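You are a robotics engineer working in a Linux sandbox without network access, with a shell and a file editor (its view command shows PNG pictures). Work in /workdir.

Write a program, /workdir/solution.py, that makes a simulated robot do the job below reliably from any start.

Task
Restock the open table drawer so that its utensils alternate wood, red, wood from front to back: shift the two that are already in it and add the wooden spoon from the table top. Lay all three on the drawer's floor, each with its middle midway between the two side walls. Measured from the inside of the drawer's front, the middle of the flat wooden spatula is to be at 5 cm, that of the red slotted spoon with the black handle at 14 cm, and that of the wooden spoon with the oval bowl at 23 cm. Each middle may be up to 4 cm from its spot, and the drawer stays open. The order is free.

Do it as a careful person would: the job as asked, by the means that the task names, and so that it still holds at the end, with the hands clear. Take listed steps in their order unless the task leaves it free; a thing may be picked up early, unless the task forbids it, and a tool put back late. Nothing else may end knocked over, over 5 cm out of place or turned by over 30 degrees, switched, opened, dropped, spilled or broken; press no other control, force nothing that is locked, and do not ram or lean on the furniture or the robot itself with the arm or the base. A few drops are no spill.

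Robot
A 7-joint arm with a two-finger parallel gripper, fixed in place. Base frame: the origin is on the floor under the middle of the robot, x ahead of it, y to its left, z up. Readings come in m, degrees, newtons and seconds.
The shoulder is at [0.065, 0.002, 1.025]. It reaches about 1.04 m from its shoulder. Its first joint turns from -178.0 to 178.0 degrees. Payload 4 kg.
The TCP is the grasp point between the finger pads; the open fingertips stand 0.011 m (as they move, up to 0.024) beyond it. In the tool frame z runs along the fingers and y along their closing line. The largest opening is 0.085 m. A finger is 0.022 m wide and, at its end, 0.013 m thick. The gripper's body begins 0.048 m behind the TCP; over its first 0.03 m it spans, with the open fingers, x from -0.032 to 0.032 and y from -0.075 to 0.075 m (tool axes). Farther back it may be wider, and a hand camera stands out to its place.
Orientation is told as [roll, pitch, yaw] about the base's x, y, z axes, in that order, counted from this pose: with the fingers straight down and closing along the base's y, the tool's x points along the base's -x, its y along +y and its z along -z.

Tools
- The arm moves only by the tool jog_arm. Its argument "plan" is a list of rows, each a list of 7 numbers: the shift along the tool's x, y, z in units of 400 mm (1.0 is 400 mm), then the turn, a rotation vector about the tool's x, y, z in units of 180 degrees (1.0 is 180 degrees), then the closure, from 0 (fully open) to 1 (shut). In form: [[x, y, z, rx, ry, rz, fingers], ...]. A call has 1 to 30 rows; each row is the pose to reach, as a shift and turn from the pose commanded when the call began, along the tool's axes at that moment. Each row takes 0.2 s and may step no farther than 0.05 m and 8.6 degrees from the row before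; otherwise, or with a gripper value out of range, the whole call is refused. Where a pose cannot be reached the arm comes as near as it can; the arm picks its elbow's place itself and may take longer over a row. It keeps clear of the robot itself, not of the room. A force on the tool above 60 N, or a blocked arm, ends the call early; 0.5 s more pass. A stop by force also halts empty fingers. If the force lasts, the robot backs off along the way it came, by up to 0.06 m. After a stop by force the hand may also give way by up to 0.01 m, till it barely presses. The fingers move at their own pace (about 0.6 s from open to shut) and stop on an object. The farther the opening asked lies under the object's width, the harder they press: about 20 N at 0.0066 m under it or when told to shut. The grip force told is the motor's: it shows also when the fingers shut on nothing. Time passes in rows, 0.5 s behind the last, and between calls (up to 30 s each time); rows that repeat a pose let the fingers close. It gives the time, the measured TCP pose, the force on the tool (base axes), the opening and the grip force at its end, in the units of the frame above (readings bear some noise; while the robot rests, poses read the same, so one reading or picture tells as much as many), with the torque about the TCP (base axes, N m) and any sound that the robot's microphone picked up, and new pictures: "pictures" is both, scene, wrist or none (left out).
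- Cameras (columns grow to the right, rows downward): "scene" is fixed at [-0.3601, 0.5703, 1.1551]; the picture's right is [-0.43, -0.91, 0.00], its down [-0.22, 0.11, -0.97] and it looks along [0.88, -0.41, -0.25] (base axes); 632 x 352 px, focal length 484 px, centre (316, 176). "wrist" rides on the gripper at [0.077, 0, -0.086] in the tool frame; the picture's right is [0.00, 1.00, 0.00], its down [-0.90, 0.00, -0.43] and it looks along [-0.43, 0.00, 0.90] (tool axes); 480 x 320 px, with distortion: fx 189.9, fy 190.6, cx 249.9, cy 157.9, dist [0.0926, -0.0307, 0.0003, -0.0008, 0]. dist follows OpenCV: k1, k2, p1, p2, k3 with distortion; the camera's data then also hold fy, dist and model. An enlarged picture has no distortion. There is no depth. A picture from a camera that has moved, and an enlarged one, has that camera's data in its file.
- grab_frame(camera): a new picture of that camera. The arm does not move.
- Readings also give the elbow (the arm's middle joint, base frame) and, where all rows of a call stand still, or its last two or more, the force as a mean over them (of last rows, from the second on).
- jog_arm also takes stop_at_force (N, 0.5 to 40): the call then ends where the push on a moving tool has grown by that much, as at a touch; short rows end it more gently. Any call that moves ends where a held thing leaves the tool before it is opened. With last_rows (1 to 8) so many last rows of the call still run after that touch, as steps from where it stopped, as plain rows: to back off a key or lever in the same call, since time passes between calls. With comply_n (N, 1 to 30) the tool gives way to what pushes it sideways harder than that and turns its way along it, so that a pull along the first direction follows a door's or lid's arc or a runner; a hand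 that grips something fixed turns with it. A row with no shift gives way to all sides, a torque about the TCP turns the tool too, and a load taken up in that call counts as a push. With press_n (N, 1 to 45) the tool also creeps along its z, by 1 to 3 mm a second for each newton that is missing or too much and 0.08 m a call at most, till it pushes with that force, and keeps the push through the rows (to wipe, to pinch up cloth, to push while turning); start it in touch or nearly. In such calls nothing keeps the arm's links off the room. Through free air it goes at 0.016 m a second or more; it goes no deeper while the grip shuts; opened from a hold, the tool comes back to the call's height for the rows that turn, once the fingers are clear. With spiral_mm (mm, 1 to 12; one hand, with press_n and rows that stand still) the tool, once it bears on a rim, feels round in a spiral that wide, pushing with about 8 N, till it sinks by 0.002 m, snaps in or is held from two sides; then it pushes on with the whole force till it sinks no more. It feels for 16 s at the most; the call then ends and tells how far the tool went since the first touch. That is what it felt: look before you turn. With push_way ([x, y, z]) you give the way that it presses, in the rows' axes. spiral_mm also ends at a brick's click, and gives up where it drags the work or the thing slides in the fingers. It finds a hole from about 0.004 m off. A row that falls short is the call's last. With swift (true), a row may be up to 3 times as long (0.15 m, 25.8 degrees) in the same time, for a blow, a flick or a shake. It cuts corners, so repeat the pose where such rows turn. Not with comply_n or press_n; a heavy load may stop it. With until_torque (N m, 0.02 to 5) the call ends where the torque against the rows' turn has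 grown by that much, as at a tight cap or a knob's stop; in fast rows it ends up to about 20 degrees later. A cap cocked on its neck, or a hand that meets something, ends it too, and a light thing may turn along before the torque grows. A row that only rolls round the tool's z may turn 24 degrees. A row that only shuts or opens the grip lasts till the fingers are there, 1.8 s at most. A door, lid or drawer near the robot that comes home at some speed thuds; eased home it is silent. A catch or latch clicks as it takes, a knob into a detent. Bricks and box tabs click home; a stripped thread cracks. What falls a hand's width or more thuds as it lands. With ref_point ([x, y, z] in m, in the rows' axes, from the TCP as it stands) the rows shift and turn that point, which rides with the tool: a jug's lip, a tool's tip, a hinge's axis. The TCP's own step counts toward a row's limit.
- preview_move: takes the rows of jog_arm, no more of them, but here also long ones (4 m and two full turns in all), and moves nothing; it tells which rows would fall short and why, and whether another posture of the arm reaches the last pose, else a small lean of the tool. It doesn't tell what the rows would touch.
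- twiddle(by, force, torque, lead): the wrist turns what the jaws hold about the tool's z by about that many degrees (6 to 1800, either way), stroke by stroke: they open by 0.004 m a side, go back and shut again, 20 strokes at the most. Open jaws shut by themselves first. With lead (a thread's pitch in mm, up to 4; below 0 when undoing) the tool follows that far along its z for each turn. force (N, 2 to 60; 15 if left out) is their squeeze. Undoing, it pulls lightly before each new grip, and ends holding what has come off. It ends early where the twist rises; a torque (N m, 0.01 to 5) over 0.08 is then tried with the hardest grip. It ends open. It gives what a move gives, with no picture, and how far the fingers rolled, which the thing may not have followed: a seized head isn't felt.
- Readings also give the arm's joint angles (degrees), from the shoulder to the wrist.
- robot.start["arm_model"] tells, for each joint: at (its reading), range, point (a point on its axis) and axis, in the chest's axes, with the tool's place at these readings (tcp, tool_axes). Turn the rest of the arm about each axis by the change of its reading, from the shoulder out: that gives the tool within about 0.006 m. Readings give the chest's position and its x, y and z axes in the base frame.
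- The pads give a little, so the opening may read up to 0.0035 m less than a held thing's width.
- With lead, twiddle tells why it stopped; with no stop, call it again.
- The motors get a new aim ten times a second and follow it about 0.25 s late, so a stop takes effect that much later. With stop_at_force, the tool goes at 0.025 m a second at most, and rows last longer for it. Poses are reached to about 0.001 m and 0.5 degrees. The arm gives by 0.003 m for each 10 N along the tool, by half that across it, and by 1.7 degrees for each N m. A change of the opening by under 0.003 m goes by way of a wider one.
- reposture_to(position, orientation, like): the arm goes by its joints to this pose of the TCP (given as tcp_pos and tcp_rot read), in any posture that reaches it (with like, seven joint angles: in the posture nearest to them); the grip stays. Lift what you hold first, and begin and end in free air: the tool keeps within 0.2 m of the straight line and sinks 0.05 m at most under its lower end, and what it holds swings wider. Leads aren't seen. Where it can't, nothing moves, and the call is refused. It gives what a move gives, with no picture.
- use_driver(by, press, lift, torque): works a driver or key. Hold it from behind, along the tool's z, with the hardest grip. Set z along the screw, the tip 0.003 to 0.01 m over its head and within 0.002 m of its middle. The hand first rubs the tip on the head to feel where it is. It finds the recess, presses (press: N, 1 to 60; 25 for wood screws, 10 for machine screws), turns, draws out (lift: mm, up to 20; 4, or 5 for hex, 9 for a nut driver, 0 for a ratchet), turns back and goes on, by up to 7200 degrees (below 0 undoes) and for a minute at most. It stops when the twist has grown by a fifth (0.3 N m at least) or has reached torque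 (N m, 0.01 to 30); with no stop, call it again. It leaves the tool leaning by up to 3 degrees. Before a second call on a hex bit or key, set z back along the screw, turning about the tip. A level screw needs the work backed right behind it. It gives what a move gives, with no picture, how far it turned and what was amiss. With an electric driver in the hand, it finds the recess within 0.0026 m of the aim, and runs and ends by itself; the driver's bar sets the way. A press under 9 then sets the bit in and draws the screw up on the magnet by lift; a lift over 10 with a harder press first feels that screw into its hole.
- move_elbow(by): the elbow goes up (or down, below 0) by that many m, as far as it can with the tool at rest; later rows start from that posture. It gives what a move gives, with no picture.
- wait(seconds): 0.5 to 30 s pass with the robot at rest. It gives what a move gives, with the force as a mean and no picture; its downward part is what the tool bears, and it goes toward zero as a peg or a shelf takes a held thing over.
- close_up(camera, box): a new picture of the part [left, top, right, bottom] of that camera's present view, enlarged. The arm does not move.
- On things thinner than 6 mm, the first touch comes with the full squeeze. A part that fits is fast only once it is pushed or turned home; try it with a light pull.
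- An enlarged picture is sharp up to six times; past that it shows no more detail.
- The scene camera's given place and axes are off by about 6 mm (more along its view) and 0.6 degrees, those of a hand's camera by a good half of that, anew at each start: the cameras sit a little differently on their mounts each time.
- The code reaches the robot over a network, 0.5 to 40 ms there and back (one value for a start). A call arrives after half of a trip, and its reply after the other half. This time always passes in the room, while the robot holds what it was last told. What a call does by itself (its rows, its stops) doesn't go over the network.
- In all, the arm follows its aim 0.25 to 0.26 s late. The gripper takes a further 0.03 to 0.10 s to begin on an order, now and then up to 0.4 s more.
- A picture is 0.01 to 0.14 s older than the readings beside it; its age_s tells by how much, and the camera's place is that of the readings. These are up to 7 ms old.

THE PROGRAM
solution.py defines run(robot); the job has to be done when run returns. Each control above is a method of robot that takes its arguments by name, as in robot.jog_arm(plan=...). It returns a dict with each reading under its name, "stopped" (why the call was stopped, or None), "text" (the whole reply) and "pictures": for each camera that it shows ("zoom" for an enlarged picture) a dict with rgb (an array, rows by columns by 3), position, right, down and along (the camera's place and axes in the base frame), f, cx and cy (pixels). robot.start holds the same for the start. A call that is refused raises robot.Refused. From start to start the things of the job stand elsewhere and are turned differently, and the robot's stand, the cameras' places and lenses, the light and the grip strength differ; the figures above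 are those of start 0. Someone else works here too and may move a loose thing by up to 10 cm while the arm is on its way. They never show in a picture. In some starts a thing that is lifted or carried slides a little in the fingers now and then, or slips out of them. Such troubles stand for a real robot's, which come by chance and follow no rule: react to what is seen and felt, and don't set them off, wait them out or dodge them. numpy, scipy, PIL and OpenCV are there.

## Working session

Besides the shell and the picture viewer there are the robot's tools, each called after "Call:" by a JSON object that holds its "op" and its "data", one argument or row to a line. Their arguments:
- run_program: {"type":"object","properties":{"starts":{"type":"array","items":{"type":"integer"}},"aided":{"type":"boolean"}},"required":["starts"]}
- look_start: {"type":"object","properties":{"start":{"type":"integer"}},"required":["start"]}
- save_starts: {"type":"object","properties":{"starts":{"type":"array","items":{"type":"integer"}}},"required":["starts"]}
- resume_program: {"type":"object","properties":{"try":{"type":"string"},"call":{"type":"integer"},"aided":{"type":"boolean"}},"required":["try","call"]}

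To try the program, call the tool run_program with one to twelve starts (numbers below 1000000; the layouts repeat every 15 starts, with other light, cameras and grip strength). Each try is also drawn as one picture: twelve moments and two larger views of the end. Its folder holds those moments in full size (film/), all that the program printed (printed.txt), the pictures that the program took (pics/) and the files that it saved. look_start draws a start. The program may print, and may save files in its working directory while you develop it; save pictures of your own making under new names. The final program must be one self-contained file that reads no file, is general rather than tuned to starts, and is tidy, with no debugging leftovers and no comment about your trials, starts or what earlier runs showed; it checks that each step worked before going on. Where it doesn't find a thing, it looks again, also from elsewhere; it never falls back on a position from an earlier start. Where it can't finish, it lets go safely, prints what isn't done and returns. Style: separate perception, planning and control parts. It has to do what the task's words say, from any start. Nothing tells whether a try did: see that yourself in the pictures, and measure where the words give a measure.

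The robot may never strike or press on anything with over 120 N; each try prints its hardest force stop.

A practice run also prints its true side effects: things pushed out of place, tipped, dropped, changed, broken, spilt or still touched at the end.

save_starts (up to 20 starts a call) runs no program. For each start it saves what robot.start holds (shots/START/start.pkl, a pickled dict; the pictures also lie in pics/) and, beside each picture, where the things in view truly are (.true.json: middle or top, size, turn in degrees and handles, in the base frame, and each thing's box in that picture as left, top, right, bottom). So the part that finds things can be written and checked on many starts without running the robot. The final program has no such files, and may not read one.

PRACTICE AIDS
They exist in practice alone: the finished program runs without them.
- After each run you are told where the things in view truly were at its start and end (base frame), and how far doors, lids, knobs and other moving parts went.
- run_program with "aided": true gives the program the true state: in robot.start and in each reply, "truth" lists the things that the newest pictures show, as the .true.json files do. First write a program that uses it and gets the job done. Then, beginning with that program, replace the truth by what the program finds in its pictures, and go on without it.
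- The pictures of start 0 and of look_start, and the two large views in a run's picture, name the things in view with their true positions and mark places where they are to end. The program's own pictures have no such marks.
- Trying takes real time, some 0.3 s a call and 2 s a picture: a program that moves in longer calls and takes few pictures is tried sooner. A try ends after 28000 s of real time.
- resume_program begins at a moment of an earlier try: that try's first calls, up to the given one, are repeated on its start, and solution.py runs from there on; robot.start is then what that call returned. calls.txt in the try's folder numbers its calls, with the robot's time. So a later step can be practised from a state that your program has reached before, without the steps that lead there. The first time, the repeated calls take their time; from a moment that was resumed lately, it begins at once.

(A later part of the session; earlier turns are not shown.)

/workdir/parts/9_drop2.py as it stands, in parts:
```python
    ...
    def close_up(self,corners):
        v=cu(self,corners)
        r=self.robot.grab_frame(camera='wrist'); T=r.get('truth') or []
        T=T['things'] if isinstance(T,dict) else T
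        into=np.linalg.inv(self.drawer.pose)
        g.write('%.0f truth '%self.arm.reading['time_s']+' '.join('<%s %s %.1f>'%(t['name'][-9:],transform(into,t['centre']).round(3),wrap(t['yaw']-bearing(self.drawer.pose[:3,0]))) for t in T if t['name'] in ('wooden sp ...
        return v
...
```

```bash
cd /workdir && cat parts/4_control.py parts/5_job.py
```

```text
# ======================================================================================
# Control
# ======================================================================================

class Setback(Exception):
    """A step went otherwise than planned; the job looks again and plans anew."""


class Arm:
    """Moves the tool along paths that are given in the base frame."""

    TOOL_AT_REST = np.diag([-1.0, 1.0, -1.0])

    def __init__(self, robot):
        self.robot = robot
        self.reading = robot.start
        self.opening = MAX_OPENING      # as last asked for

    @property
    def pose(self):
        axes = Rotation.from_euler("xyz", self.reading["tcp_rot"], degrees=True).as_matrix()
        return pose_of(self.reading["tcp_pos"], axes @ self.TOOL_AT_REST)

    @property
    def width(self):
        return self.reading["grip_width"]

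    def rows(self, poses):
        closure = float(np.clip(1 - self.opening / MAX_OPENING, 0, 1))
        steps = (difference(self.pose, pose) for pose in poses)
        return [[*map(float, shift / 0.4), *map(float, spin / 180), closure] for shift, spin in steps]

    def can_follow(self, path):
        try:
            return "would fall short" not in self.robot.preview_move(plan=self.rows(path))
        except self.robot.Refused:
            return False

    def follow(self, path, pace=0.02, guard=None):
        """Goes along the path at `pace` metres a row. Returns why it stopped early, or None."""
        poses = subdivide([self.pose, *path], pace, 7.0)
        options = {"stop_at_force": guard} if guard else {}
        for first in range(0, len(poses), 25):
            part = poses[first:first + 25]
            try:
                self.reading = self.robot.jog_arm(plan=self.rows(part + part[-1:]), **options)
            except self.robot.Refused as refusal:
                return str(refusal)
            if self.reading["stopped"]:
                return self.reading["stopped"]
        return None

    def move(self, path, pace=0.02, guard=None):
        """Goes along the path and checks that the tool has arrived."""
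        for _ in range(2):
            stopped = self.follow(path, pace, guard)
            if stopped:
                raise Setback(stopped)
            shift, spin = map(np.linalg.norm, difference(self.pose, path[-1]))
            if (shift < 0.002 and spin < 0.8) or shift > 0.02 or spin > 5:
                break
            path = path[-1:]
        if shift > 0.004 or spin > 2:
            raise Setback("the arm fell short of a pose")

    def set_fingers(self, opening):
        self.opening = opening
        self.reading = self.robot.jog_arm(plan=self.rows([self.pose] * 2))

    def swing(self, pose, like):
        """Goes by the joints through free air. Returns whether the robot found a way."""
        angles = Rotation.from_matrix(pose[:3, :3] @ self.TOOL_AT_REST).as_euler("xyz", degrees=True)
        try:
            self.reading = self.robot.reposture_to(
                position=pose[:3, 3].tolist(), orientation=angles.tolist(), like=like.tolist())
        except self.robot.Refused:
            return False
        return not self.reading["stopped"]

    def travel(self, path, opening=MAX_OPENING):
        """Goes to a path's first pose in a posture from which the arm can follow all of it.

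        Returns False, with the tool still in free air, if there is no such posture.
        """
        if self.pose[2, 3] < FREE_Z - 0.02:
            self.move([staging(self.pose)], guard=20.0)
        path = [staging(path[0]), *path]
        for like in itertools.islice(first_postures(path), 2):
            if self.swing(path[0], like) and self.can_follow(path[1:]):
                if opening != self.opening:
                    self.set_fingers(opening)
                self.move(path[1:2])
                return True
        return False


class Eyes:
    """Takes the hand's camera to where it sees things, and knows where the drawer is."""

    # Looks are (eye, target). The first into the drawer reaches under the table's edge.
    INTO_ROOM = ((0.4, 0.0, 1.35), (0.6, 0.0, FLOOR_Z))
    OVER_DRAWER = ((0.10, 0.0, 1.25), (0.15, 0.0, FLOOR_Z))
    INTO_DRAWER = (((0.0, 0.0, 1.23), (0.17, 0.0, FLOOR_Z)), ((-0.12, 0.0, 1.18), (0.25, 0.0, FLOOR_Z)),
                   ((0.15, -0.12, 1.2), (0.15, 0.0, FLOOR_Z)), ((0.08, 0.12, 1.2), (0.15, 0.0, FLOOR_Z)))

    def __init__(self, robot, arm):
        self.robot, self.arm = robot, arm
        pictures = robot.start["pictures"]
        self.first_views = [View.of(pictures["scene"]), View.of(pictures["wrist"], arm.pose, arm.width)]
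        self.mount = np.linalg.inv(arm.pose) @ self.first_views[1].camera
        self.correction = np.eye(4)     # of the hand's camera, in its own axes
        self.drawer = None
        self.doubted = None             # a utensil that a look from close by didn't show

    def go(self, frame, eye, target, crosswise=False):
        """Brings the camera to the eye, or as near as the arm reaches. Returns whether it could.

        If the arm allows, the picture's rows run along the frame's x or, crosswise, along its y.
        """
        into = np.linalg.inv(frame)
        shoulder, now = transform(into, SHOULDER), (into @ self.arm.pose @ self.mount)[:3, 0]
        rights = sorted(map(heading, range(0, 360, 90)),
                        key=lambda right: ((abs(right[1]) > 0.5) != crosswise, -right @ now))
        for reaches, right in itertools.product(((0, 0.05, 0.1), (0.15, 0.2, 0.3)), rights):
            poses = (viewpoint(self.mount, eye + drawn_in * unit(shoulder - eye), target, right)
                     for drawn_in in reaches)
            pose = next((pose for pose in poses if within_reach(pose, shoulder, 0.03)), None)
            if pose is not None and self.arm.travel([frame @ at_height(pose, max(pose[2, 3], FREE_Z))]):
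                return True
        return False

    def picture(self):
        """The view of the hand's camera, in the base frame."""
        return View.of(self.robot.grab_frame(camera="wrist")["pictures"]["wrist"], self.arm.pose, self.arm.width)

    def close_up(self, corners):
        """An enlarged view of the region between some points, in the drawer's frame."""
        wide = replace(self.first_views[1], camera=self.arm.pose @ self.mount).seen_from(self.drawer.pose)
        pixels = np.clip(wide.project(np.array(corners)), 0, wide.size)
        reply = self.robot.close_up(camera="wrist", box=[*pixels.min(axis=0).tolist(), *pixels.max(axis=0).tolist()])
        view = View.of(reply["pictures"]["zoom"], self.arm.pose, self.arm.width)
        return view.seen_from(self.drawer.pose, self.correction)

    def look_round(self):
        """Wide views of the room from high up and close to the robot."""
        frames = (pose_of((0, 0, 0), turn(UP, angle)) for angle in (-50, 0, 50))
        return [self.picture() for frame in frames if self.go(frame, *self.INTO_ROOM, crosswise=True)]

    def measure_drawer(self, guess, views):
        """Adds two views that are turned to each other. Returns whether the drawer fits them."""
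        if not self.go(guess.pose, *self.OVER_DRAWER, crosswise=True):
            return False
        views.append(self.picture())
        drawer, _, fit = fit_drawer(views[-1:], align_drawer(views[-1], guess, 0.06))
        if fit <= 0.15 or not self.go(drawer.pose, *self.INTO_DRAWER[0]):
            return False
        views.append(self.picture())
        drawer, correction, fit = fit_drawer(views[-2:], drawer)
        if fit > 0.3:
            self.drawer, self.correction = drawer, correction
        return fit > 0.3

    def find_drawer(self):
        """Visits the likeliest place. If the drawer isn't there, looks round and visits others."""
        views, visited = list(self.first_views), []
        for attempt in range(6):
            if attempt == 1:
                views, visited = views + self.look_round(), []
            guess = next((guess for guess in guess_drawers(views)
                          if all(np.abs(guess.pose - pose).max() > 0.04 for pose in visited)), None)
            if guess is not None:
                if self.measure_drawer(guess, views):
                    return True
                visited.append(guess.pose)
        return False

    def drawer_is_open(self):
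        """Whether the drawer still stands out as far as it did."""
        self.go(self.drawer.pose, *self.INTO_DRAWER[0])
        view = self.picture()
        drawer = align_drawer(replace(view, camera=view.camera @ self.correction), self.drawer, 0.06)
        return np.linalg.norm(drawer.pose[:3, 3] - self.drawer.pose[:3, 3]) < 0.02

    def survey(self, expected, first=0):
        """The utensils in the drawer. Looks from elsewhere till the expected kinds show well."""
        views, found = [], {}
        for look in self.INTO_DRAWER[first:] + self.INTO_DRAWER[:first]:
            if self.go(self.drawer.pose, *look):
                views.append(self.close_up([(x, y, FLOOR_Z) for x in (0, DEPTH) for y in (-0.235, 0.235)]))
                found = find_in_drawer(views, self.drawer.edge)
                if all(kind in found and found[kind].seen > 0.55 for kind in expected):
                    break
        return [sighting.item for sighting in found.values()]

    def look_at_table(self, kind, x, y, half_span):
        """The best sighting of a utensil within about `half_span` of a place on the table, or None."""
        z = TABLE_Z[1]
        eye = (min(x - 0.1, self.drawer.edge), y, z + 0.35)
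        if not self.go(self.drawer.pose, eye, (x, y, z), crosswise=True):
            return None
        view = self.close_up([(x + a, y + b, z) for a in (-0.2, 0.2) for b in (-half_span, half_span)])
        return find_on_table(kind, view, self.drawer.edge)

    def search_table(self, kind):
        """The utensil on the table, or None. Wide looks find it and a close one measures it."""
        for y in (0.0, -0.3, 0.3):
            glimpse = self.look_at_table(kind, self.drawer.edge + 0.17, y, 0.5)
            sighting = glimpse and self.look_at_table(kind, glimpse.item.x, glimpse.item.y, 0.25)
            if sighting:
                return sighting.item
        return None

    def confirm(self, item):
        """Raises a Setback if the utensil has moved, unless a fresh look has just ruled that out."""
        doubted, self.doubted = self.doubted, None
        if doubted and doubted.is_like(item):
            return
        if not is_still_there(item, self.picture().seen_from(self.drawer.pose, self.correction), self.drawer.edge):
            self.doubted = item
            raise Setback(f"the {item.kind.name} isn't where it was")


class Hands:
    """Carries out the planner's moves, checking each stage by touch and by the grip."""

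    GUARD = 8.0     # N: an unforeseen contact ends a move near the furniture
    TOUCH = 3.0     # N: a contact that is sought
    PULL = 12.0     # N: the most that raking or backing out may take

    def __init__(self, arm, eyes):
        self.arm, self.eyes = arm, eyes

    def in_base(self, path):
        return [self.eyes.drawer.pose @ pose for pose in path]

    @property
    def pose(self):
        return np.linalg.inv(self.eyes.drawer.pose) @ self.arm.pose

    def move(self, path):
        """Goes along a path, slowly and guarded wherever it runs lower than CLEAR_Z."""
        legs = zip([self.pose, *path], path)
        for low, part in itertools.groupby(legs, key=lambda leg: min(leg[0][2, 3], leg[1][2, 3]) < CLEAR_Z):
            self.arm.move(self.in_base(end for _, end in part), 0.015, self.GUARD if low else None)

    def feel_down(self, pose, beyond):
        """Sinks to a pose and `beyond` it, or till it touches. Returns its height over the pose."""
        self.arm.follow(self.in_base([shifted(pose, -beyond * UP)]), 0.005, self.TOUCH)
        return self.pose[2, 3] - pose[2, 3]

    def withdraw(self, path):
        self.arm.follow(self.in_base(path), 0.015, self.PULL)
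        self.arm.follow([staging(self.arm.pose)], guard=None if self.pose[2, 3] > CLEAR_Z - 0.01 else self.PULL)

    def do(self, move):
        """Carries out a move and ends in free air. Returns False if the arm can't follow it."""
        return self.transfer(move) if isinstance(move, Transfer) else self.rake(move)

    def transfer(self, plan):
        if not self.arm.travel(self.in_base(plan.path), plan.opening):
            return False
        try:
            self.move([shifted(plan.contact, HOVER * UP)])
            self.grasp(plan)
            self.move(plan.carry)
            self.check_grip(plan)
            if self.feel_down(plan.place, 0.0) > 0.008:
                raise Setback(f"the {plan.item.kind.name} came down on something")
        except Setback:
            if self.arm.opening == 0 and self.arm.width > 0.003:
                self.feel_down(at_height(self.pose, plan.place[2, 3]), 0.0)
            raise
        finally:
            if self.arm.opening == 0:
                self.arm.set_fingers(min(max(plan.width, self.arm.width) + RELEASE_ROOM, MAX_OPENING))
            self.withdraw([over(self.pose)])
        return True

    def grasp(self, plan):
        """Feels for the support with the open fingers, draws back by what they lengthen, and shuts."""
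        sunk = plan.item.z - transform(plan.contact, finger_points(self.arm.opening))[:, 2].min()
        high = self.feel_down(shifted(plan.contact, sunk * UP), BOARD + 0.004)
        if high > 0.005:
            raise Setback("a finger came down on something")
        self.arm.follow(self.in_base([shifted(plan.contact, (high + 0.001) * UP)]), 0.005)
        self.eyes.confirm(plan.item)
        self.arm.set_fingers(0.0)
        self.check_grip(plan)

    def check_grip(self, plan):
        if not max(0.003, plan.width - 0.008) < self.arm.width < plan.width + 0.006:
            raise Setback(f"the fingers don't hold the {plan.item.kind.name}")

    def rake(self, plan):
        if not self.arm.travel(self.in_base(plan.path), plan.opening):
            return False
        try:
            self.move(plan.way_in[1:])
            high = self.feel_down(plan.contact, 0.003)
            rise = high + 0.002 if high < 0.003 else high - 0.0005      # off the support, or on the utensil
            stopped = self.arm.follow(self.in_base(shifted(pose, rise * UP) for pose in plan.pull), 0.008, self.PULL)
            if stopped:
                raise Setback(stopped)
        finally:
            self.withdraw(plan.way_out(self.pose))
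        return True


# ======================================================================================
# The job
# ======================================================================================

class Job:
    """Looks, makes one move and looks again, until all three utensils are seen in place."""

    MOST_LOOKS = 50
    MOST_IDLE_LOOKS = 3

    def __init__(self, robot):
        self.troubles = (Setback, robot.Refused)
        arm = Arm(robot)
        self.eyes = Eyes(robot, arm)
        self.hands = Hands(arm, self.eyes)
        self.items = []                     # the utensils as last seen
        self.moves = []                     # all that were tried
        self.inside = {SPATULA, SLOTTED}    # the kinds that should be in the drawer by now
        self.carried = set()                # the kinds that were last moved by carrying
        self.idle = 0                       # the looks in a row that led to no move

    def is_stacked(self, item):
        others = [other for other in self.items if other is not item]
        return Boxes.utensils(others).distance(item.footprint) < -0.004

    def is_settled(self, item):
        """A utensil that has been carried isn't picked up again for a small error."""
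        error, skew = (0.028, 15) if item.kind in self.carried else (0.02, 8)
        return item.error < error and item.skew < skew and not self.is_stacked(item)

    def look(self):
        """The table is searched when the spoon isn't in the drawer and nothing is left to do there."""
        self.items = self.eyes.survey(self.inside, self.idle)
        if any(item.kind is SPOON for item in self.items) or (self.waiting() and not self.idle):
            return
        spoon = self.eyes.search_table(SPOON)
        self.items = self.items + [spoon] if spoon else self.eyes.survey(KINDS, self.idle)

    def waiting(self):
        """The utensils that aren't settled; the one moved last comes first, as it may lie on top."""
        last = self.moves[-1].item.kind if self.moves else None
        return sorted((item for item in self.items if not self.is_settled(item)),
                      key=lambda item: item.kind is not last)

    def was_in_vain(self, move):
        """Whether the same move has several times left the utensil where it lies."""
        return sum(old.item.is_like(move.item) and np.abs(old.contact - move.contact).max() < 0.02
                   for old in self.moves) >= 2

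    def make_a_move(self):
        """Returns False if there is no move left to try."""
        for move in moves_for(self.eyes.drawer, self.items, self.waiting()):
            if self.was_in_vain(move):
                continue
            self.moves.append(move)
            self.carried.discard(move.item.kind)
            if self.hands.do(move):
                if isinstance(move, Transfer):
                    self.inside.add(move.item.kind)
                    self.carried.add(move.item.kind)
                return True
        return False

    def work(self):
        for looks_left in reversed(range(self.MOST_LOOKS)):
            try:
                if self.eyes.drawer is None and not self.eyes.find_drawer():
                    return
                self.look()
                if (len(self.items) == len(KINDS) and not self.waiting()) or not looks_left:
                    return
                self.idle = 0 if self.make_a_move() else self.idle + 1
                if self.idle == self.MOST_IDLE_LOOKS:
                    return
            except self.troubles as trouble:
                print(f"Looking again: {trouble}")
                self.items, self.idle = [], 0

    def faults(self):
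        """What the last pictures show to be not done."""
        if self.eyes.drawer is None:
            yield "the drawer wasn't found"
            return
        for kind in KINDS:
            item = next((item for item in self.items if item.kind is kind), None)
            if item is None:
                yield f"the {kind.name} wasn't seen in the drawer"
            elif not item.in_drawer:
                yield f"the {kind.name} is still on the table"
            elif item.error > ALLOWED_ERROR:
                yield f"the {kind.name} is {100 * item.error:.0f} cm from its spot"
            elif self.is_stacked(item):
                yield f"the {kind.name} overlaps another utensil"
        try:
            if not self.eyes.drawer_is_open():
                yield "the drawer has moved"
        except self.troubles as trouble:
            yield f"the drawer couldn't be checked ({trouble})"


def run(robot):
    job = Job(robot)
    job.work()
    faults = list(job.faults())
    if faults:
        print(f"Not done: {'; '.join(faults)}.")
    else:
        errors = (f"{item.kind.name} {100 * item.error:.1f} cm" for item in job.items)
        print(f"Done. Distances from the spots: {', '.join(errors)}.")
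```

```bash
cd /workdir && cat parts/2c_utensils.py parts/2a_view.py
```

```text
# ======================================================================================
# Perception: the utensils
# ======================================================================================

BLACK_END = -0.041      # the station at which the slotted spoon's black handle ends
PALE_WOOD = 0.7         # log(red / blue) of a wooden utensil: between a white board's and the table's
CLEAR_IN_DRAWER = 0.42  # the least clearness at which a sighting counts, wood on wood
CLEAR_ON_TABLE = 0.7    # and among the many other edges on the table


@dataclass
class Sighting:
    item: Lying
    score: float        # 1 for a whole outline that is as clear as can be
    seen: float         # the share of the outline that was in sight

    @property
    def clearness(self):
        return self.score / max(self.seen, 0.4)


def outline(kind):
    """Evenly spaced points counterclockwise round a utensil, and the outline's direction there."""
    half = np.array(kind.profile)[:, :2]
    ring = np.vstack([half * (1, -1), half[-2::-1]])
    length = np.append(0, np.cumsum(np.linalg.norm(np.diff(ring, axis=0), axis=1)))

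    def at(distances):
        return np.column_stack([np.interp(distances % length[-1], length, part) for part in ring.T])

    distances = np.arange(0, length[-1], 0.006)
    return at(distances), np.array([bearing(step) for step in at(distances + 0.002) - at(distances - 0.002)])


class Layer:
    """A view laid out on a level grid, with the maps that tell utensils from what they lie on."""

    DIRECTIONS = np.arange(24) * 2 * np.pi / 24

    def __init__(self, view, grid, z, edge):
        points = grid.at(z)
        self.seen = view.sees(points) & ~Boxes.furniture(edge).hide(points, view.eye, 0.002)
        self.in_drawer, self.cell = z < RIM_Z, grid.cell
        self.shades = np.log(sample(blur(view.colours, 0.6), view.project(points)) + 6)
        red, green, blue = np.moveaxis(self.shades, -1, 0)
        self.bright, self.vivid = red, red - blue
        self.ruddy = red - 1.5 * green + 0.5 * blue     # shadows hardly show in this mix
        self.red = np.clip((self.over_usual(self.ruddy) - 0.25) / 0.1, -1, 1) * self.seen
        self.black = np.clip((-self.over_usual(self.bright + self.vivid) - 0.8) / 0.25, -1, 1) * self.seen

    def usual(self, image):
        return np.median(image[..., self.seen]) if self.seen.any() else 0.0

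    def over_usual(self, image):
        return image - self.usual(image)

    def slopes(self, image, sigma):
        """For each direction, the image's slope across it to the left, and along it."""
        dx, dy = np.gradient(blur(image, sigma), axis=(0, 1))
        cos, sin = (np.float32(f(self.DIRECTIONS)).reshape(-1, *[1] * image.ndim) for f in (np.cos, np.sin))
        return dy * cos - dx * sin, dx * cos + dy * sin

    def edges(self):
        """How clearly an edge runs in each direction."""
        across, along = ((slope ** 2).mean(axis=-1) for slope in self.slopes(self.shades, 0.5))
        return np.maximum((across - 3 * along) / (across + along + 0.025 ** 2), 0) * self.seen

    def steps(self, image, sigma, least):
        """How clearly the image is higher on the left of each direction than on its right."""
        across, _ = self.slopes(image, sigma)
        return np.tanh(across / max(5 * self.usual(np.abs(across)), least)) * self.seen

    def outline_maps(self, kind):
        if not kind.wooden:
            return (self.edges() + self.steps(np.maximum(self.red, self.black), 1.0, 0.3)) / 2
        if not self.in_drawer:
            on_board = cv2.medianBlur(np.uint8(self.vivid < PALE_WOOD), int(0.09 / self.cell) | 1)
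            return (self.edges() + self.steps(self.vivid, 0.7, 0.04) * np.where(on_board, 1, -1)) / 2
        maps = self.edges() + self.steps(self.ruddy, 1.0, 0.004) + self.steps(self.bright, 0.5, 0.04)
        return maps / 3 * (cv2.dilate(self.red, np.ones((5, 5))) < 0)


class Finder:
    """Finds one kind of utensil on a support, from views that are in the drawer's frame."""

    def __init__(self, kind, views, grid, support, edge):
        self.kind, self.grid, self.support = kind, grid, support
        self.cues, self.sights = [], []
        points, directions = outline(kind)
        for part in (points[:, 0] > kind.neck, points[:, 0] <= kind.neck):      # the head, the handle
            layers = [Layer(view, grid, support + kind.height(points[part, 0]).mean(), edge) for view in views]
            maps = self.merged(layers, lambda layer: layer.outline_maps(kind))
            self.cues.append(Cue(0.5, maps, points[part], directions[part]))
            self.sights.append(Cue(0.5, self.merged(layers, lambda layer: [layer.seen]), points[part]))
        if support < RIM_Z:
            self.cues += self.colour_cues(self.merged(layers, lambda layer: [layer.red]),
                                          self.merged(layers, lambda layer: [layer.black]))

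    @staticmethod
    def merged(layers, maps_of):
        """The mean of the maps of those layers that show a place."""
        count = np.sum([layer.seen for layer in layers], axis=0)
        return np.float32(np.sum([maps_of(layer) for layer in layers], axis=0) / np.maximum(count, 1))

    def colour_cues(self, red, black):
        """Penalties for the wrong colour along the utensil's middle line."""
        line = line_points((0.01 - self.kind.half_length, 0), (self.kind.half_length - 0.01, 0), 0.015)
        if self.kind.wooden:
            return [Cue(-0.5, np.maximum(np.maximum(red, black), 0), line)]
        return [Cue(0.25, np.minimum(black, 0), line[line[:, 0] < BLACK_END]),
                Cue(0.25, np.minimum(red, 0), line[line[:, 0] > BLACK_END])]

    def sighting(self, x, y, yaw):
        score, seen = (sum(cue.score(self.grid, x, y, yaw) for cue in cues) for cues in (self.cues, self.sights))
        return Sighting(Lying(self.kind, x, y, wrap(yaw), self.support), score, seen)

    def refined(self, place):
        simplex = place + np.diag([0.002, 0.002, 1.0, 0.0])[:, :3]
        return minimize(lambda p: -self.sighting(*p).score, place, method="Nelder-Mead",
                        options=dict(initial_simplex=simplex, xatol=0.01, fatol=0.001)).x

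    def find(self, count, clearness):
        """Those of the `count` best matches that are clear enough, the best first."""
        places = best_matches(self.cues, self.grid, range(0, 360, 2), count, apart=0.03)
        sightings = [self.sighting(*self.refined(place)) for place in places]
        return sorted((s for s in sightings if s.clearness > clearness), key=lambda s: -s.score)


def coincide(a, b):
    """Whether two utensils are placed on one and the same handle."""
    boxes = Boxes.utensils([b])
    return np.mean([boxes.distance(a.at(station)[None]) < 0.004 for station in np.linspace(-0.14, 0.14, 15)]) > 0.4


def find_in_drawer(views, edge):
    """The sighting of each kind that views show in the drawer; no two claim the same thing."""
    grid = Grid((0.0, -HALF_WIDTH), (DEPTH, HALF_WIDTH), 0.002)
    options = [[None, *Finder(kind, views, grid, FLOOR_Z, edge).find(3, CLEAR_IN_DRAWER)] for kind in KINDS]
    choices = ([s for s in choice if s] for choice in itertools.product(*options))
    best = max((choice for choice in choices
                if not any(coincide(a.item, b.item) for a, b in itertools.combinations(choice, 2))),
               key=lambda choice: sum(s.score - 0.3 * s.seen for s in choice))
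    return {s.item.kind: s for s in best}


def find_on_table(kind, view, edge):
    """The best sighting on the stretch of the table in front of the camera, or None."""
    grid = Grid((edge - 0.1, view.eye[1] - 0.55), (edge + 0.5, view.eye[1] + 0.55), 0.003)
    return next(iter(Finder(kind, [view], grid, TABLE_Z[1] + BOARD, edge).find(12, CLEAR_ON_TABLE)), None)


def is_still_there(item, view, edge):
    """Whether a view from close by shows a utensil where it is thought to lie."""
    finder = Finder(item.kind, [view], Grid(item.at(0) - 0.2, item.at(0) + 0.2, 0.002), item.z, edge)

    def clearness(across, spin, along=0.0):
        x, y, _ = transform(item.pose, (0, across, 0)) + along * heading(item.yaw + spin)
        return finder.sighting(x, y, item.yaw + spin).clearness

    line = max(itertools.product(np.arange(-0.008, 0.0081, 0.001), range(-3, 4)), key=lambda p: clearness(*p))
    here, slid = (max(clearness(*line, sign * along) for along in shifts for sign in (-1, 1))
                  for shifts in (np.arange(0, 0.01, 0.002), np.arange(0.03, 0.11, 0.004)))
    return here > max(0.3, slid - 0.02)


# ======================================================================================
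# Perception: pictures and shape matching
# ======================================================================================

@dataclass(frozen=True)
class View:
    """A picture with the pose of its camera and, for the hand's camera, that of the tool."""
    picture: dict
    camera: np.ndarray
    tool: np.ndarray = None
    opening: float = MAX_OPENING

    @classmethod
    def of(cls, picture, *hand):
        axes = np.column_stack([picture["right"], picture["down"], picture["along"]])
        return cls(picture, pose_of(picture["position"], axes), *hand)

    def seen_from(self, frame, correction=np.eye(4)):
        """The same view in another frame, with the camera corrected in its own axes."""
        into = np.linalg.inv(frame)
        return replace(self, camera=into @ self.camera @ correction,
                       tool=None if self.tool is None else into @ self.tool)

    @property
    def eye(self):
        return self.camera[:3, 3]

    @property
    def size(self):
        return np.array(self.picture["rgb"].shape[1::-1])

    @property
    def colours(self):
        return np.float32(self.picture["rgb"])

    def project(self, points):
        """The (column, row) of each point; points far out of sight come out of the picture."""
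        lens = self.picture
        x, y, z = np.moveaxis((points - self.eye) @ self.camera[:3, :3], -1, 0)
        z = np.maximum(z, np.hypot(x, y) / 1.8 + 1e-6)
        x, y = x / z, y / z
        if lens.get("dist") is not None:
            k1, k2, p1, p2, k3 = lens["dist"]
            r = x * x + y * y
            gain = 1 + k1 * r + k2 * r ** 2 + k3 * r ** 3
            x, y = (x * gain + 2 * p1 * x * y + p2 * (r + 2 * x * x),
                    y * gain + 2 * p2 * x * y + p1 * (r + 2 * y * y))
        return np.stack([lens["cx"] + lens["f"] * x, lens["cy"] + lens.get("fy", lens["f"]) * y], axis=-1)

    def sees(self, points):
        """Which points are in the picture and not behind the hand."""
        pixels = self.project(points)
        seen = ((pixels > 2) & (pixels < self.size - 2)).all(axis=-1)
        seen &= (points - self.eye) @ self.camera[:3, 2] > 0
        if self.tool is not None:
            seen &= ~Boxes.hand(self.tool, self.opening).hide(points, self.eye, 0.003)
        return seen


def sample(image, pixels):
    """An image's values at a two-dimensional array of (column, row) places."""
    return cv2.remap(image, np.float32(pixels - 0.5), None, cv2.INTER_LINEAR, borderMode=cv2.BORDER_REPLICATE)


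def blur(image, sigma):
    return cv2.GaussianBlur(image, (0, 0), sigma)


class Grid:
    """Square cells over a level rectangle."""

    def __init__(self, low, high, cell):
        self.low, self.cell = np.array(low[:2], float), cell
        self.xy = np.stack(np.meshgrid(*(np.arange(a, b, cell) for a, b in zip(low[:2], high)), indexing="ij"), -1)
        self.shape = self.xy.shape[:2]

    def at(self, z):
        return np.dstack([self.xy, np.full(self.shape, z)])


@dataclass
class Cue:
    """What pictures say for points of a shape: a map over a grid for each of a circle of directions."""
    weight: float
    maps: np.ndarray                # values from -1 to 1, and 0 where nothing is seen
    points: np.ndarray              # in the shape's own frame
    directions: np.ndarray = 0.0    # those of the shape's outline at the points

    def placed(self, yaw, cell):
        """The points' offsets in cells, and the map that holds for each, with the shape turned."""
        count = len(self.maps)
        which = np.rint((self.directions + yaw) / 360 * count).astype(int) % count
        return self.points[:, :2] @ turn(UP, yaw)[:2, :2].T / cell, np.broadcast_to(which, len(self.points))

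    def score(self, grid, x, y, yaw):
        offsets, which = self.placed(yaw, grid.cell)
        cells = offsets + ((x, y) - grid.low) / grid.cell
        return self.weight * map_coordinates(self.maps, [which, *cells.T], order=1).mean()


def best_matches(cues, grid, yaws, count, apart):
    """The (x, y, yaw) at which a shape fits best, no two of them nearly the same."""
    rows, columns = grid.shape
    pad = int(max(np.linalg.norm(cue.points[:, :2], axis=1).max() for cue in cues) / grid.cell) + 2
    padded = [np.pad(np.float32(cue.maps * cue.weight / len(cue.points)), ((0, 0), (pad, pad), (pad, pad)))
              for cue in cues]
    peaks = []
    for yaw in yaws:
        score = np.zeros(grid.shape, np.float32)
        for cue, maps in zip(cues, padded):
            offsets, which = cue.placed(yaw, grid.cell)
            for (i, j), k in zip(np.rint(offsets).astype(int) + pad, which):
                score += maps[k, i:i + rows, j:j + columns]
        tops = np.argwhere(score >= cv2.dilate(score, np.ones((7, 7))))
        peaks += [(score[i, j], *grid.xy[i, j], yaw) for i, j in tops[np.argsort(-score[tuple(tops.T)])[:count]]]
    best = []
    for _, x, y, yaw in sorted(peaks, reverse=True):
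        if len(best) < count and all(np.hypot(x - b[0], y - b[1]) + 0.003 * abs(wrap(yaw - b[2])) > apart
                                     for b in best):
            best.append((x, y, yaw))
    return best
```

View /workdir/runs/030_start402/film.png

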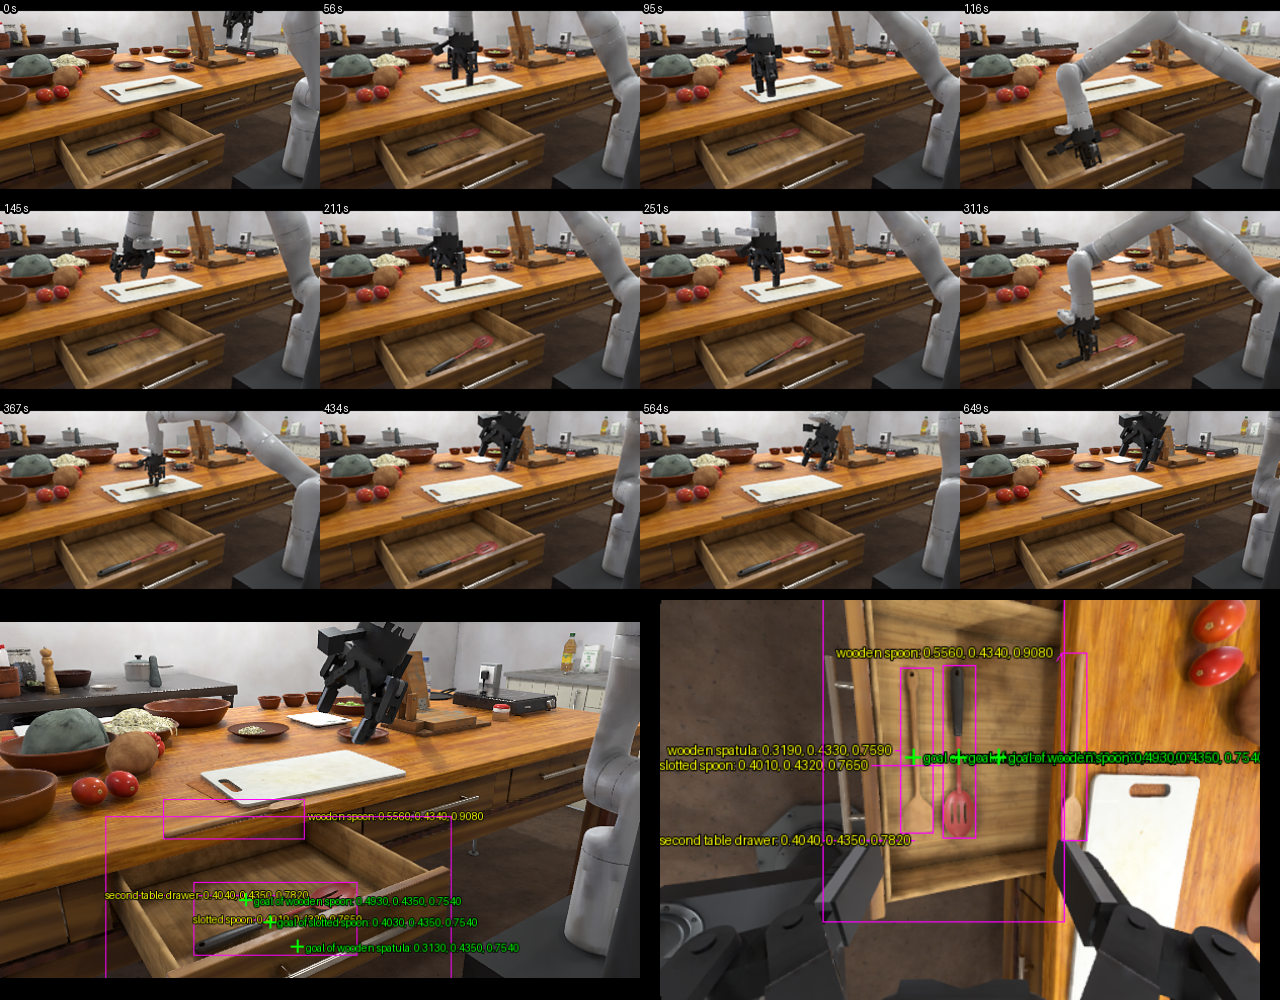

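```bash
cd /workdir && cp solution.py /tmp/keep_v4.py && cat > solution.py <<'EOF'
def run(robot):
    s = robot.start
    print(s["text"])
    robot.grab_frame(camera="wrist")
    robot.close_up(camera="scene", box=[130, 100, 430, 280])
    r = robot.wait(seconds=0.5)
    print(r["text"])
EOF
cat parts/9_drop2.py; cat dev/build.sh
```

```text
# ---- dev scenario: let go in mid-carry, log the truth ----
_run2=run
def run(robot):
    rng=np.random.default_rng(int(abs(robot.start['pictures']['wrist']['rgb'].astype(int).sum())))
    todo={SPOON:1, SLOTTED:0, SPATULA:0}
    st={}; g=open('truth.txt','w')
    tr,mv,cu=Hands.transfer,Hands.move,Eyes.close_up
    def transfer(self,plan): st['plan']=plan; return tr(self,plan)
    def move(self,path):
        plan=st.get('plan')
        if plan and path is plan.carry and todo[plan.item.kind] and not plan.item.in_drawer:
            todo[plan.item.kind]-=1
            poses=subdivide([self.pose,*path],.01,5)
            if not plan.item.in_drawer:
                lo,hi=((.25,.284),(.285,.36))[todo[SPOON]]; ok=[i for i,p in enumerate(poses) if lo<p[0,3]<hi and abs(p[1,3])<.15 and p[2,3]>.91] or [1]
            else: ok=range(len(poses)//4,len(poses))
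            k=int(rng.choice(ok)); mv(self,poses[:k+1])
            print('DROP',plan.item.kind.name,poses[k][:3,3].round(3))
            self.arm.set_fingers(.035); self.arm.opening=0
            self.arm.set_fingers(0.0)
            raise Setback('dropped on purpose')
        return mv(self,path)
    def close_up(self,corners):
        v=cu(self,corners)
        r=self.robot.grab_frame(camera='wrist'); T=r.get('truth') or []
        T=T['things'] if isinstance(T,dict) else T
        into=np.linalg.inv(self.drawer.pose)
        g.write('%.0f truth '%self.arm.reading['time_s']+' '.join('<%s %s %.1f>'%(t['name'][-9:],transform(into,t['centre']).round(3),wrap(t['yaw']-bearing(self.drawer.pose[:3,0]))) for t in T if t['name'] in ('wooden spatula','slotted spoon','wooden spoon'))+'\n'); g.flush()
        return v
    Hands.transfer,Hands.move,Eyes.close_up=transfer,move,close_up
    try: _run2(robot)
    finally: Hands.transfer,Hands.move,Eyes.close_up=tr,mv,cu
cd /workdir
cat parts/1_models.py parts/2a_view.py parts/2b_drawer.py parts/2c_utensils.py parts/3_planning.py parts/4_control.py parts/5_job.py > solution.py
[ "$1" = final ] || cat parts/9_log.py >> solution.py
python3 -c "import solution"
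```

Call:
{"op": "resume_program", "data": {
  "try": "runs/030_start402",
  "call": 134
}}

```text
start 402: the program ran to its end; ended at 397 s after 3 calls; force stops 0; side effects: wooden spoon is still touched; picture: runs/031_start402/film.png
truly, at the start (base frame, m): wooden spatula middle [0.395, 0.435, 0.759], turned -90.0 degrees; spoon drawer top [0.463, 0.435, 0.754], turned -90.0 degrees; slotted spoon middle [0.54, 0.416, 0.765], turned -91.0 degrees; wooden spoon middle [0.724, 0.173, 0.919], turned -90.0 degrees
truly, at the end (base frame, m): wooden spatula middle [0.319, 0.434, 0.759], turned -90.0 degrees; spoon drawer top [0.463, 0.435, 0.754], turned -90.0 degrees; slotted spoon middle [0.4, 0.421, 0.765], turned -90.0 degrees; wooden spoon middle [0.489, 0.441, 0.797], turned -90.0 degrees; second table drawer middle [0.404, 0.435, 0.782], slid to 0.3299 (shut 0.0, open 0.33); non-slip mat middle [0.758, 0.288, 0.901], turned -85.0 degrees; worn chopping board middle [0.724, 0.173, 0.906], turned -93.0 degrees; plum tomato middle [0.822, 0.584, 0.929]; plum tomato middle [0.808, 0.653, 0.93]
truly, parts that move: second table drawer slides from 0 (shut) to 330 (open) mm: 330 at the start, 329.9 to 330 on the way, 329.9 at the end; third table drawer slides from 0 (shut) to 330 (open) mm: 0 at the start, 0 to 0 on the way, 0 at the end
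time_s: 395.5
tcp_pos: [0.4834, 0.4246, 0.8129]
tcp_rot: [19.9, 0.3, -90.6]
contact_force: [-0.1, -0.1, -0.3]
wrist_torque: [0.03, -0.01, 0.0]
grip_width: 0.0113
grip_force: 34.2
joint angles: [58.2, 45.7, 8.8, 87.7, 16.3, 35.7, 24.3]
elbow: [0.2238, 0.252, 1.3176]
joints allow a turn about the tool's z of: [260.0, -180.0]
chest position: [-0.0001, 0.0001, 1.0248]
chest axes: [[1.0, 0.0, 0.0], [0.0, 1.0, 0.0], [0.0, 0.0, 1.0]]
time_s: 396.7
tcp_pos: [0.4835, 0.4247, 0.8132]
tcp_rot: [19.9, 0.3, -90.6]
contact_force: [0.9, -0.2, -0.7]
mean force: [0.09, 0.0, -0.5]
wrist_torque: [-0.01, 0.03, 0.03]
grip_width: 0.0113
grip_force: 33.6
joint angles: [58.2, 45.7, 8.8, 87.7, 16.3, 35.8, 24.3]
elbow: [0.2238, 0.252, 1.3176]
chest position: [-0.0001, 0.0001, 1.0248]
chest axes: [[1.0, 0.0, 0.0], [0.0, 1.0, 0.0], [0.0, 0.0, 1.0]]
```

```bash
cd /workdir && cat parts/9_log.py && cat dev/g0.py && sed -n 1,80p dev/sim.py && cat runs/030_start402/pics/149_zoom.json && ls runs/031_start402 runs/031_start402/pics
```

```text
# ---- dev logging (not part of the final file) ----
import pickle, time, traceback
_run=run
def run(robot):
    f=open('dbg.txt','w'); log=[]
    def say(*a): f.write(' '.join(map(str,a))+'\n'); f.flush()
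    def fmt(v):
        if isinstance(v,Lying): return f"<{v.kind.name[-9:]} {v.x:.3f} {v.y:.3f} {v.yaw:.1f} z{v.z:.3f}>"
        if isinstance(v,Sighting): return fmt(v.item)+f"c{v.clearness:.2f}/{v.seen:.2f}"
        if isinstance(v,Transfer): return f"Transfer {fmt(v.item)} g{v.contact[:3,2:].T.round(3).tolist()} p{v.place[:3,2:].T.round(3).tolist()}"
        if isinstance(v,Rake): return f"Rake {fmt(v.item)} o{v.opening} {v.pull[0][:3,2:].T.round(3).tolist()} {v.pull[-1][:3,2:].T.round(3).tolist()}"
        if isinstance(v,Drawer): return f"Drawer {v.pose[:2,3].round(4)} {bearing(v.pose[:3,0]):.2f} e{v.edge:.4f} top{transform(v.pose,(.2,0,0)).round(3)}"
        if isinstance(v,dict): return fmt(list(v.values()))
        if isinstance(v,(list,tuple)): return '['+', '.join(map(fmt,v))+']'
        if isinstance(v,np.ndarray): return str((v[:3,3] if v.shape==(4,4) else v).round(4))
        if isinstance(v,float): return '%.4f'%v
        return type(v).__name__ if isinstance(v,(View,Kind,Arm,Hands,Eyes)) else str(v)
    S={}
    def trace(owner,name,args=False,keep=False):
        fn=owner[name] if isinstance(owner,dict) else getattr(owner,name)
        def w(*a,**k):
            t=time.process_time()
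            if name=='__init__': S['arm']=a[2]; S['eyes']=a[0]
            if name=='do': say('do',fmt(a[1]))
            try: r=fn(*a,**k)
            except Setback as e: say(name,'SETBACK',e,S['arm'].reading.get('contact_force'),S['arm'].width); raise
            if keep: log.append(dict(tag=name,args=a,drawer=S['eyes'].drawer,time=S['arm'].reading['time_s']))
            if name!='__init__': say('%.0f'%S['arm'].reading['time_s'],name,fmt(list(a[1:])) if args else '','->',fmt(r),'(%.1fs)'%(time.process_time()-t),*([S['arm'].width] if name=='grasp' else []))
            return r
        saved.append((owner,name,fn))
        if isinstance(owner,dict): owner[name]=w
        else: setattr(owner,name,w)
    saved=[]
    if 1:
        trace(Eyes,'__init__'); G=globals()
        for n in ('fit_drawer','find_in_drawer','find_on_table','is_still_there'): trace(G,n,keep=True)
        trace(Hands,'do'); trace(Hands,'feel_down'); trace(Hands,'grasp'); trace(Arm,'swing',True); trace(Eyes,'go'); trace(Eyes,'drawer_is_open')
    try: _run(robot)
    finally:
        for o,n,fn in saved: o.__setitem__(n,fn) if isinstance(o,dict) else setattr(o,n,fn)
        def plain(v):
            if isinstance(v,View): return dict(view=v.__dict__)
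            if isinstance(v,Lying): return dict(lying=(v.kind.name,v.x,v.y,v.yaw,v.z))
            if isinstance(v,Kind): return dict(kind=v.name)
            if isinstance(v,Drawer): return dict(drawer=(v.pose,v.edge))
            if isinstance(v,(list,tuple)): return [plain(x) for x in v]
            return v
        pickle.dump([{k:plain(v) for k,v in e.items()} for e in log],open('log2.pkl','wb'))
exec(open('dev/lib.py').read())
def pic(base):
    d=json.load(open(base+'.json')); d['rgb']=cv2.imread(base+'.png')[...,::-1].copy(); return d
TR={n:d for n,_,d in starts() if n<15}
S0=pickle.load(open('shots/0/start.pkl','rb')); MOUNT=np.linalg.inv(tool_of(S0))@View.of(S0['pictures']['wrist']).camera
def wrist_view(base):
    p=pic(base); return View.of(p,View.of(p).camera@np.linalg.inv(MOUNT),.085)
SRC={}
for f in sorted(glob.glob('runs/*/pics/000_scene.png')+glob.glob('shots/*/pics/000_scene.png')):
    d=f.split('/')[1]; n=int(d.split('start')[-1])
    if os.path.exists(f.replace('scene','wrist')) and d[:3] not in ('017','018','019','020'): SRC[n]=os.path.dirname(f)
def first(n): return [View.of(pic(SRC[n]+'/000_scene')),wrist_view(SRC[n]+'/000_wrist')]
def off(pose,n):
    t=TR[n%15]; return np.linalg.norm(transform(pose,(.15,0,0))-transform(t,(.15,0,0))),abs(wrap(bearing(pose[:3,0])-bearing(t[:3,0])))
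def good(pose,n): d,a=off(pose,n); return d<.06 and a<8
# offline: whole jobs with a quasi-static push model, from displaced and dropped utensils
exec(open('dev/lib.py').read())
D={};I={}
for n in range(15):
    T={t['name']:t for f in glob.glob(f'shots/{n}/pics/*.true.json') for t in json.load(open(f))['things']}
    D[n]=true_drawer(T['spoon drawer']); I[n]=true_items(dict(truth=T,drawer=D[n]))
for r,log in logs():
    n=int(r.split('start')[1])%15
    for e in log:
        if SLOTTED not in I[n] and 'truth' in e and 'slotted spoon' in e['truth']: I[n][SLOTTED]=true_items(e)[SLOTTED]
def feasible(dr,m): return next(first_postures([dr.pose@p for p in m.path]),None) is not None
def inside(it):
    f=it.footprint; return f[:,0].min()>.002 and f[:,0].max()<.398 and abs(f[:,1]).max()<.223
def free(it,others): return Boxes.utensils(others).distance(it.footprint)>0 if others else True
def push(it,m):
    k=it.kind; c2=.11**2
    def tips(p): 
        s=np.sign(p[:3,0]@m.way) or 1
        ys=[0] if m.opening==0 else [-m.opening/2,m.opening/2]
        return [transform(p,(s*FINGER_HALF,y,tip_reach(m.opening)))[:2] for y in ys]
    P=subdivide(m.pull,.001,5); pos=np.array([it.x,it.y]); yaw=it.yaw
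    side=None; stuck=None
    for p in P:
        for j,t in enumerate(tips(p)):
            a=heading(yaw)[:2]; nrm=np.array([-a[1],a[0]]); nrm*=np.sign(nrm@m.way[:2])
            s=(t-pos)@a; pen=(t-pos)@nrm+k.half_width(s)
            if abs(s)>k.half_length or pen<=0: continue
            pen=min(pen,.0012); r=(s-k.balance); com=pos+k.balance*a
            v=pen/(1+r*r/c2); w=v*r/c2*(a[0]*nrm[1]-a[1]*nrm[0])
            yaw+=np.degrees(w); pos=com+v*nrm-k.balance*heading(yaw)[:2]
    it=replace(it,x=pos[0],y=pos[1],yaw=wrap(yaw)); f=it.footprint
    return replace(it,y=it.y-max(f[:,1].max()-.226,0)+max(-f[:,1].min()-.226,0),x=it.x-max(f[:,0].max()-.401,0)+max(-f[:,0].min()-.001,0))
def job(dr,items):
    s='';laid=set();last=None;old=[];worst=0
    for step in range(14):
        oth=lambda it:[o for o in items if o is not it]
        def settled(it):
            e,k=(.033,20) if it.kind in laid else (.02,8)
            return it.error<e and it.skew<k and not Boxes.utensils(oth(it)).distance(it.footprint)<-.004
        wait=sorted((i for i in items if not settled(i)),key=lambda i:i.kind is not last)
        if not wait: return s,worst
        t=time.process_time()
        m=next((m for m in moves_for(dr,items,wait) if sum(o.item.is_like(m.item) and np.abs(o.contact-m.contact).max()<.02 for o in old)<2 and feasible(dr,m)),None); worst=max(worst,time.process_time()-t)
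        if m is None: return s+' FAIL '+str([(i.kind.name[-7:],round(i.x,3),round(i.y,3),round(i.yaw)) for i in items]),worst
        if VERB: print('  ',type(m).__name__,m.item.kind.name,'%.3f %.3f %.0f'%(m.item.x,m.item.y,m.item.yaw),getattr(m,'opening',''),m.contact[:3,2:].T.round(3).tolist(),(m.place if isinstance(m,Transfer) else m.pull[-1])[:3,2:].T.round(3).tolist(),'%.1fs'%(time.process_time()-t),flush=True)
        old.append(m); it=m.item; last=it.kind; laid.discard(last); tag='PLO'[KINDS.index(last)]
        if isinstance(m,Transfer):
            p=m.place@np.linalg.inv(m.contact)@it.pose; new=Lying(last,p[0,3],p[1,3],bearing(p[:3,0]),FLOOR_Z); laid.add(last); s+=tag
        else: new=push(it,m); s+=tag.lower()
        items=[new if i is it else i for i in items]
    return s+' LOOP',worst
VERB=0
{"position": [0.5478, 0.1742, 1.2496], "right": [-0.0108, -0.9999, 0.0032], "down": [-0.9583, 0.0094, -0.2859], "along": [0.2858, -0.0061, -0.9583], "f": 312.9, "cx": 241.1, "cy": 190.9, "age_s": 0.044}runs/031_start402:
calls.txt
film
film.png
pics
printed.txt
solution.py

runs/031_start402/pics:
163_wrist.json
163_wrist.png
164_zoom.json
164_zoom.png
```

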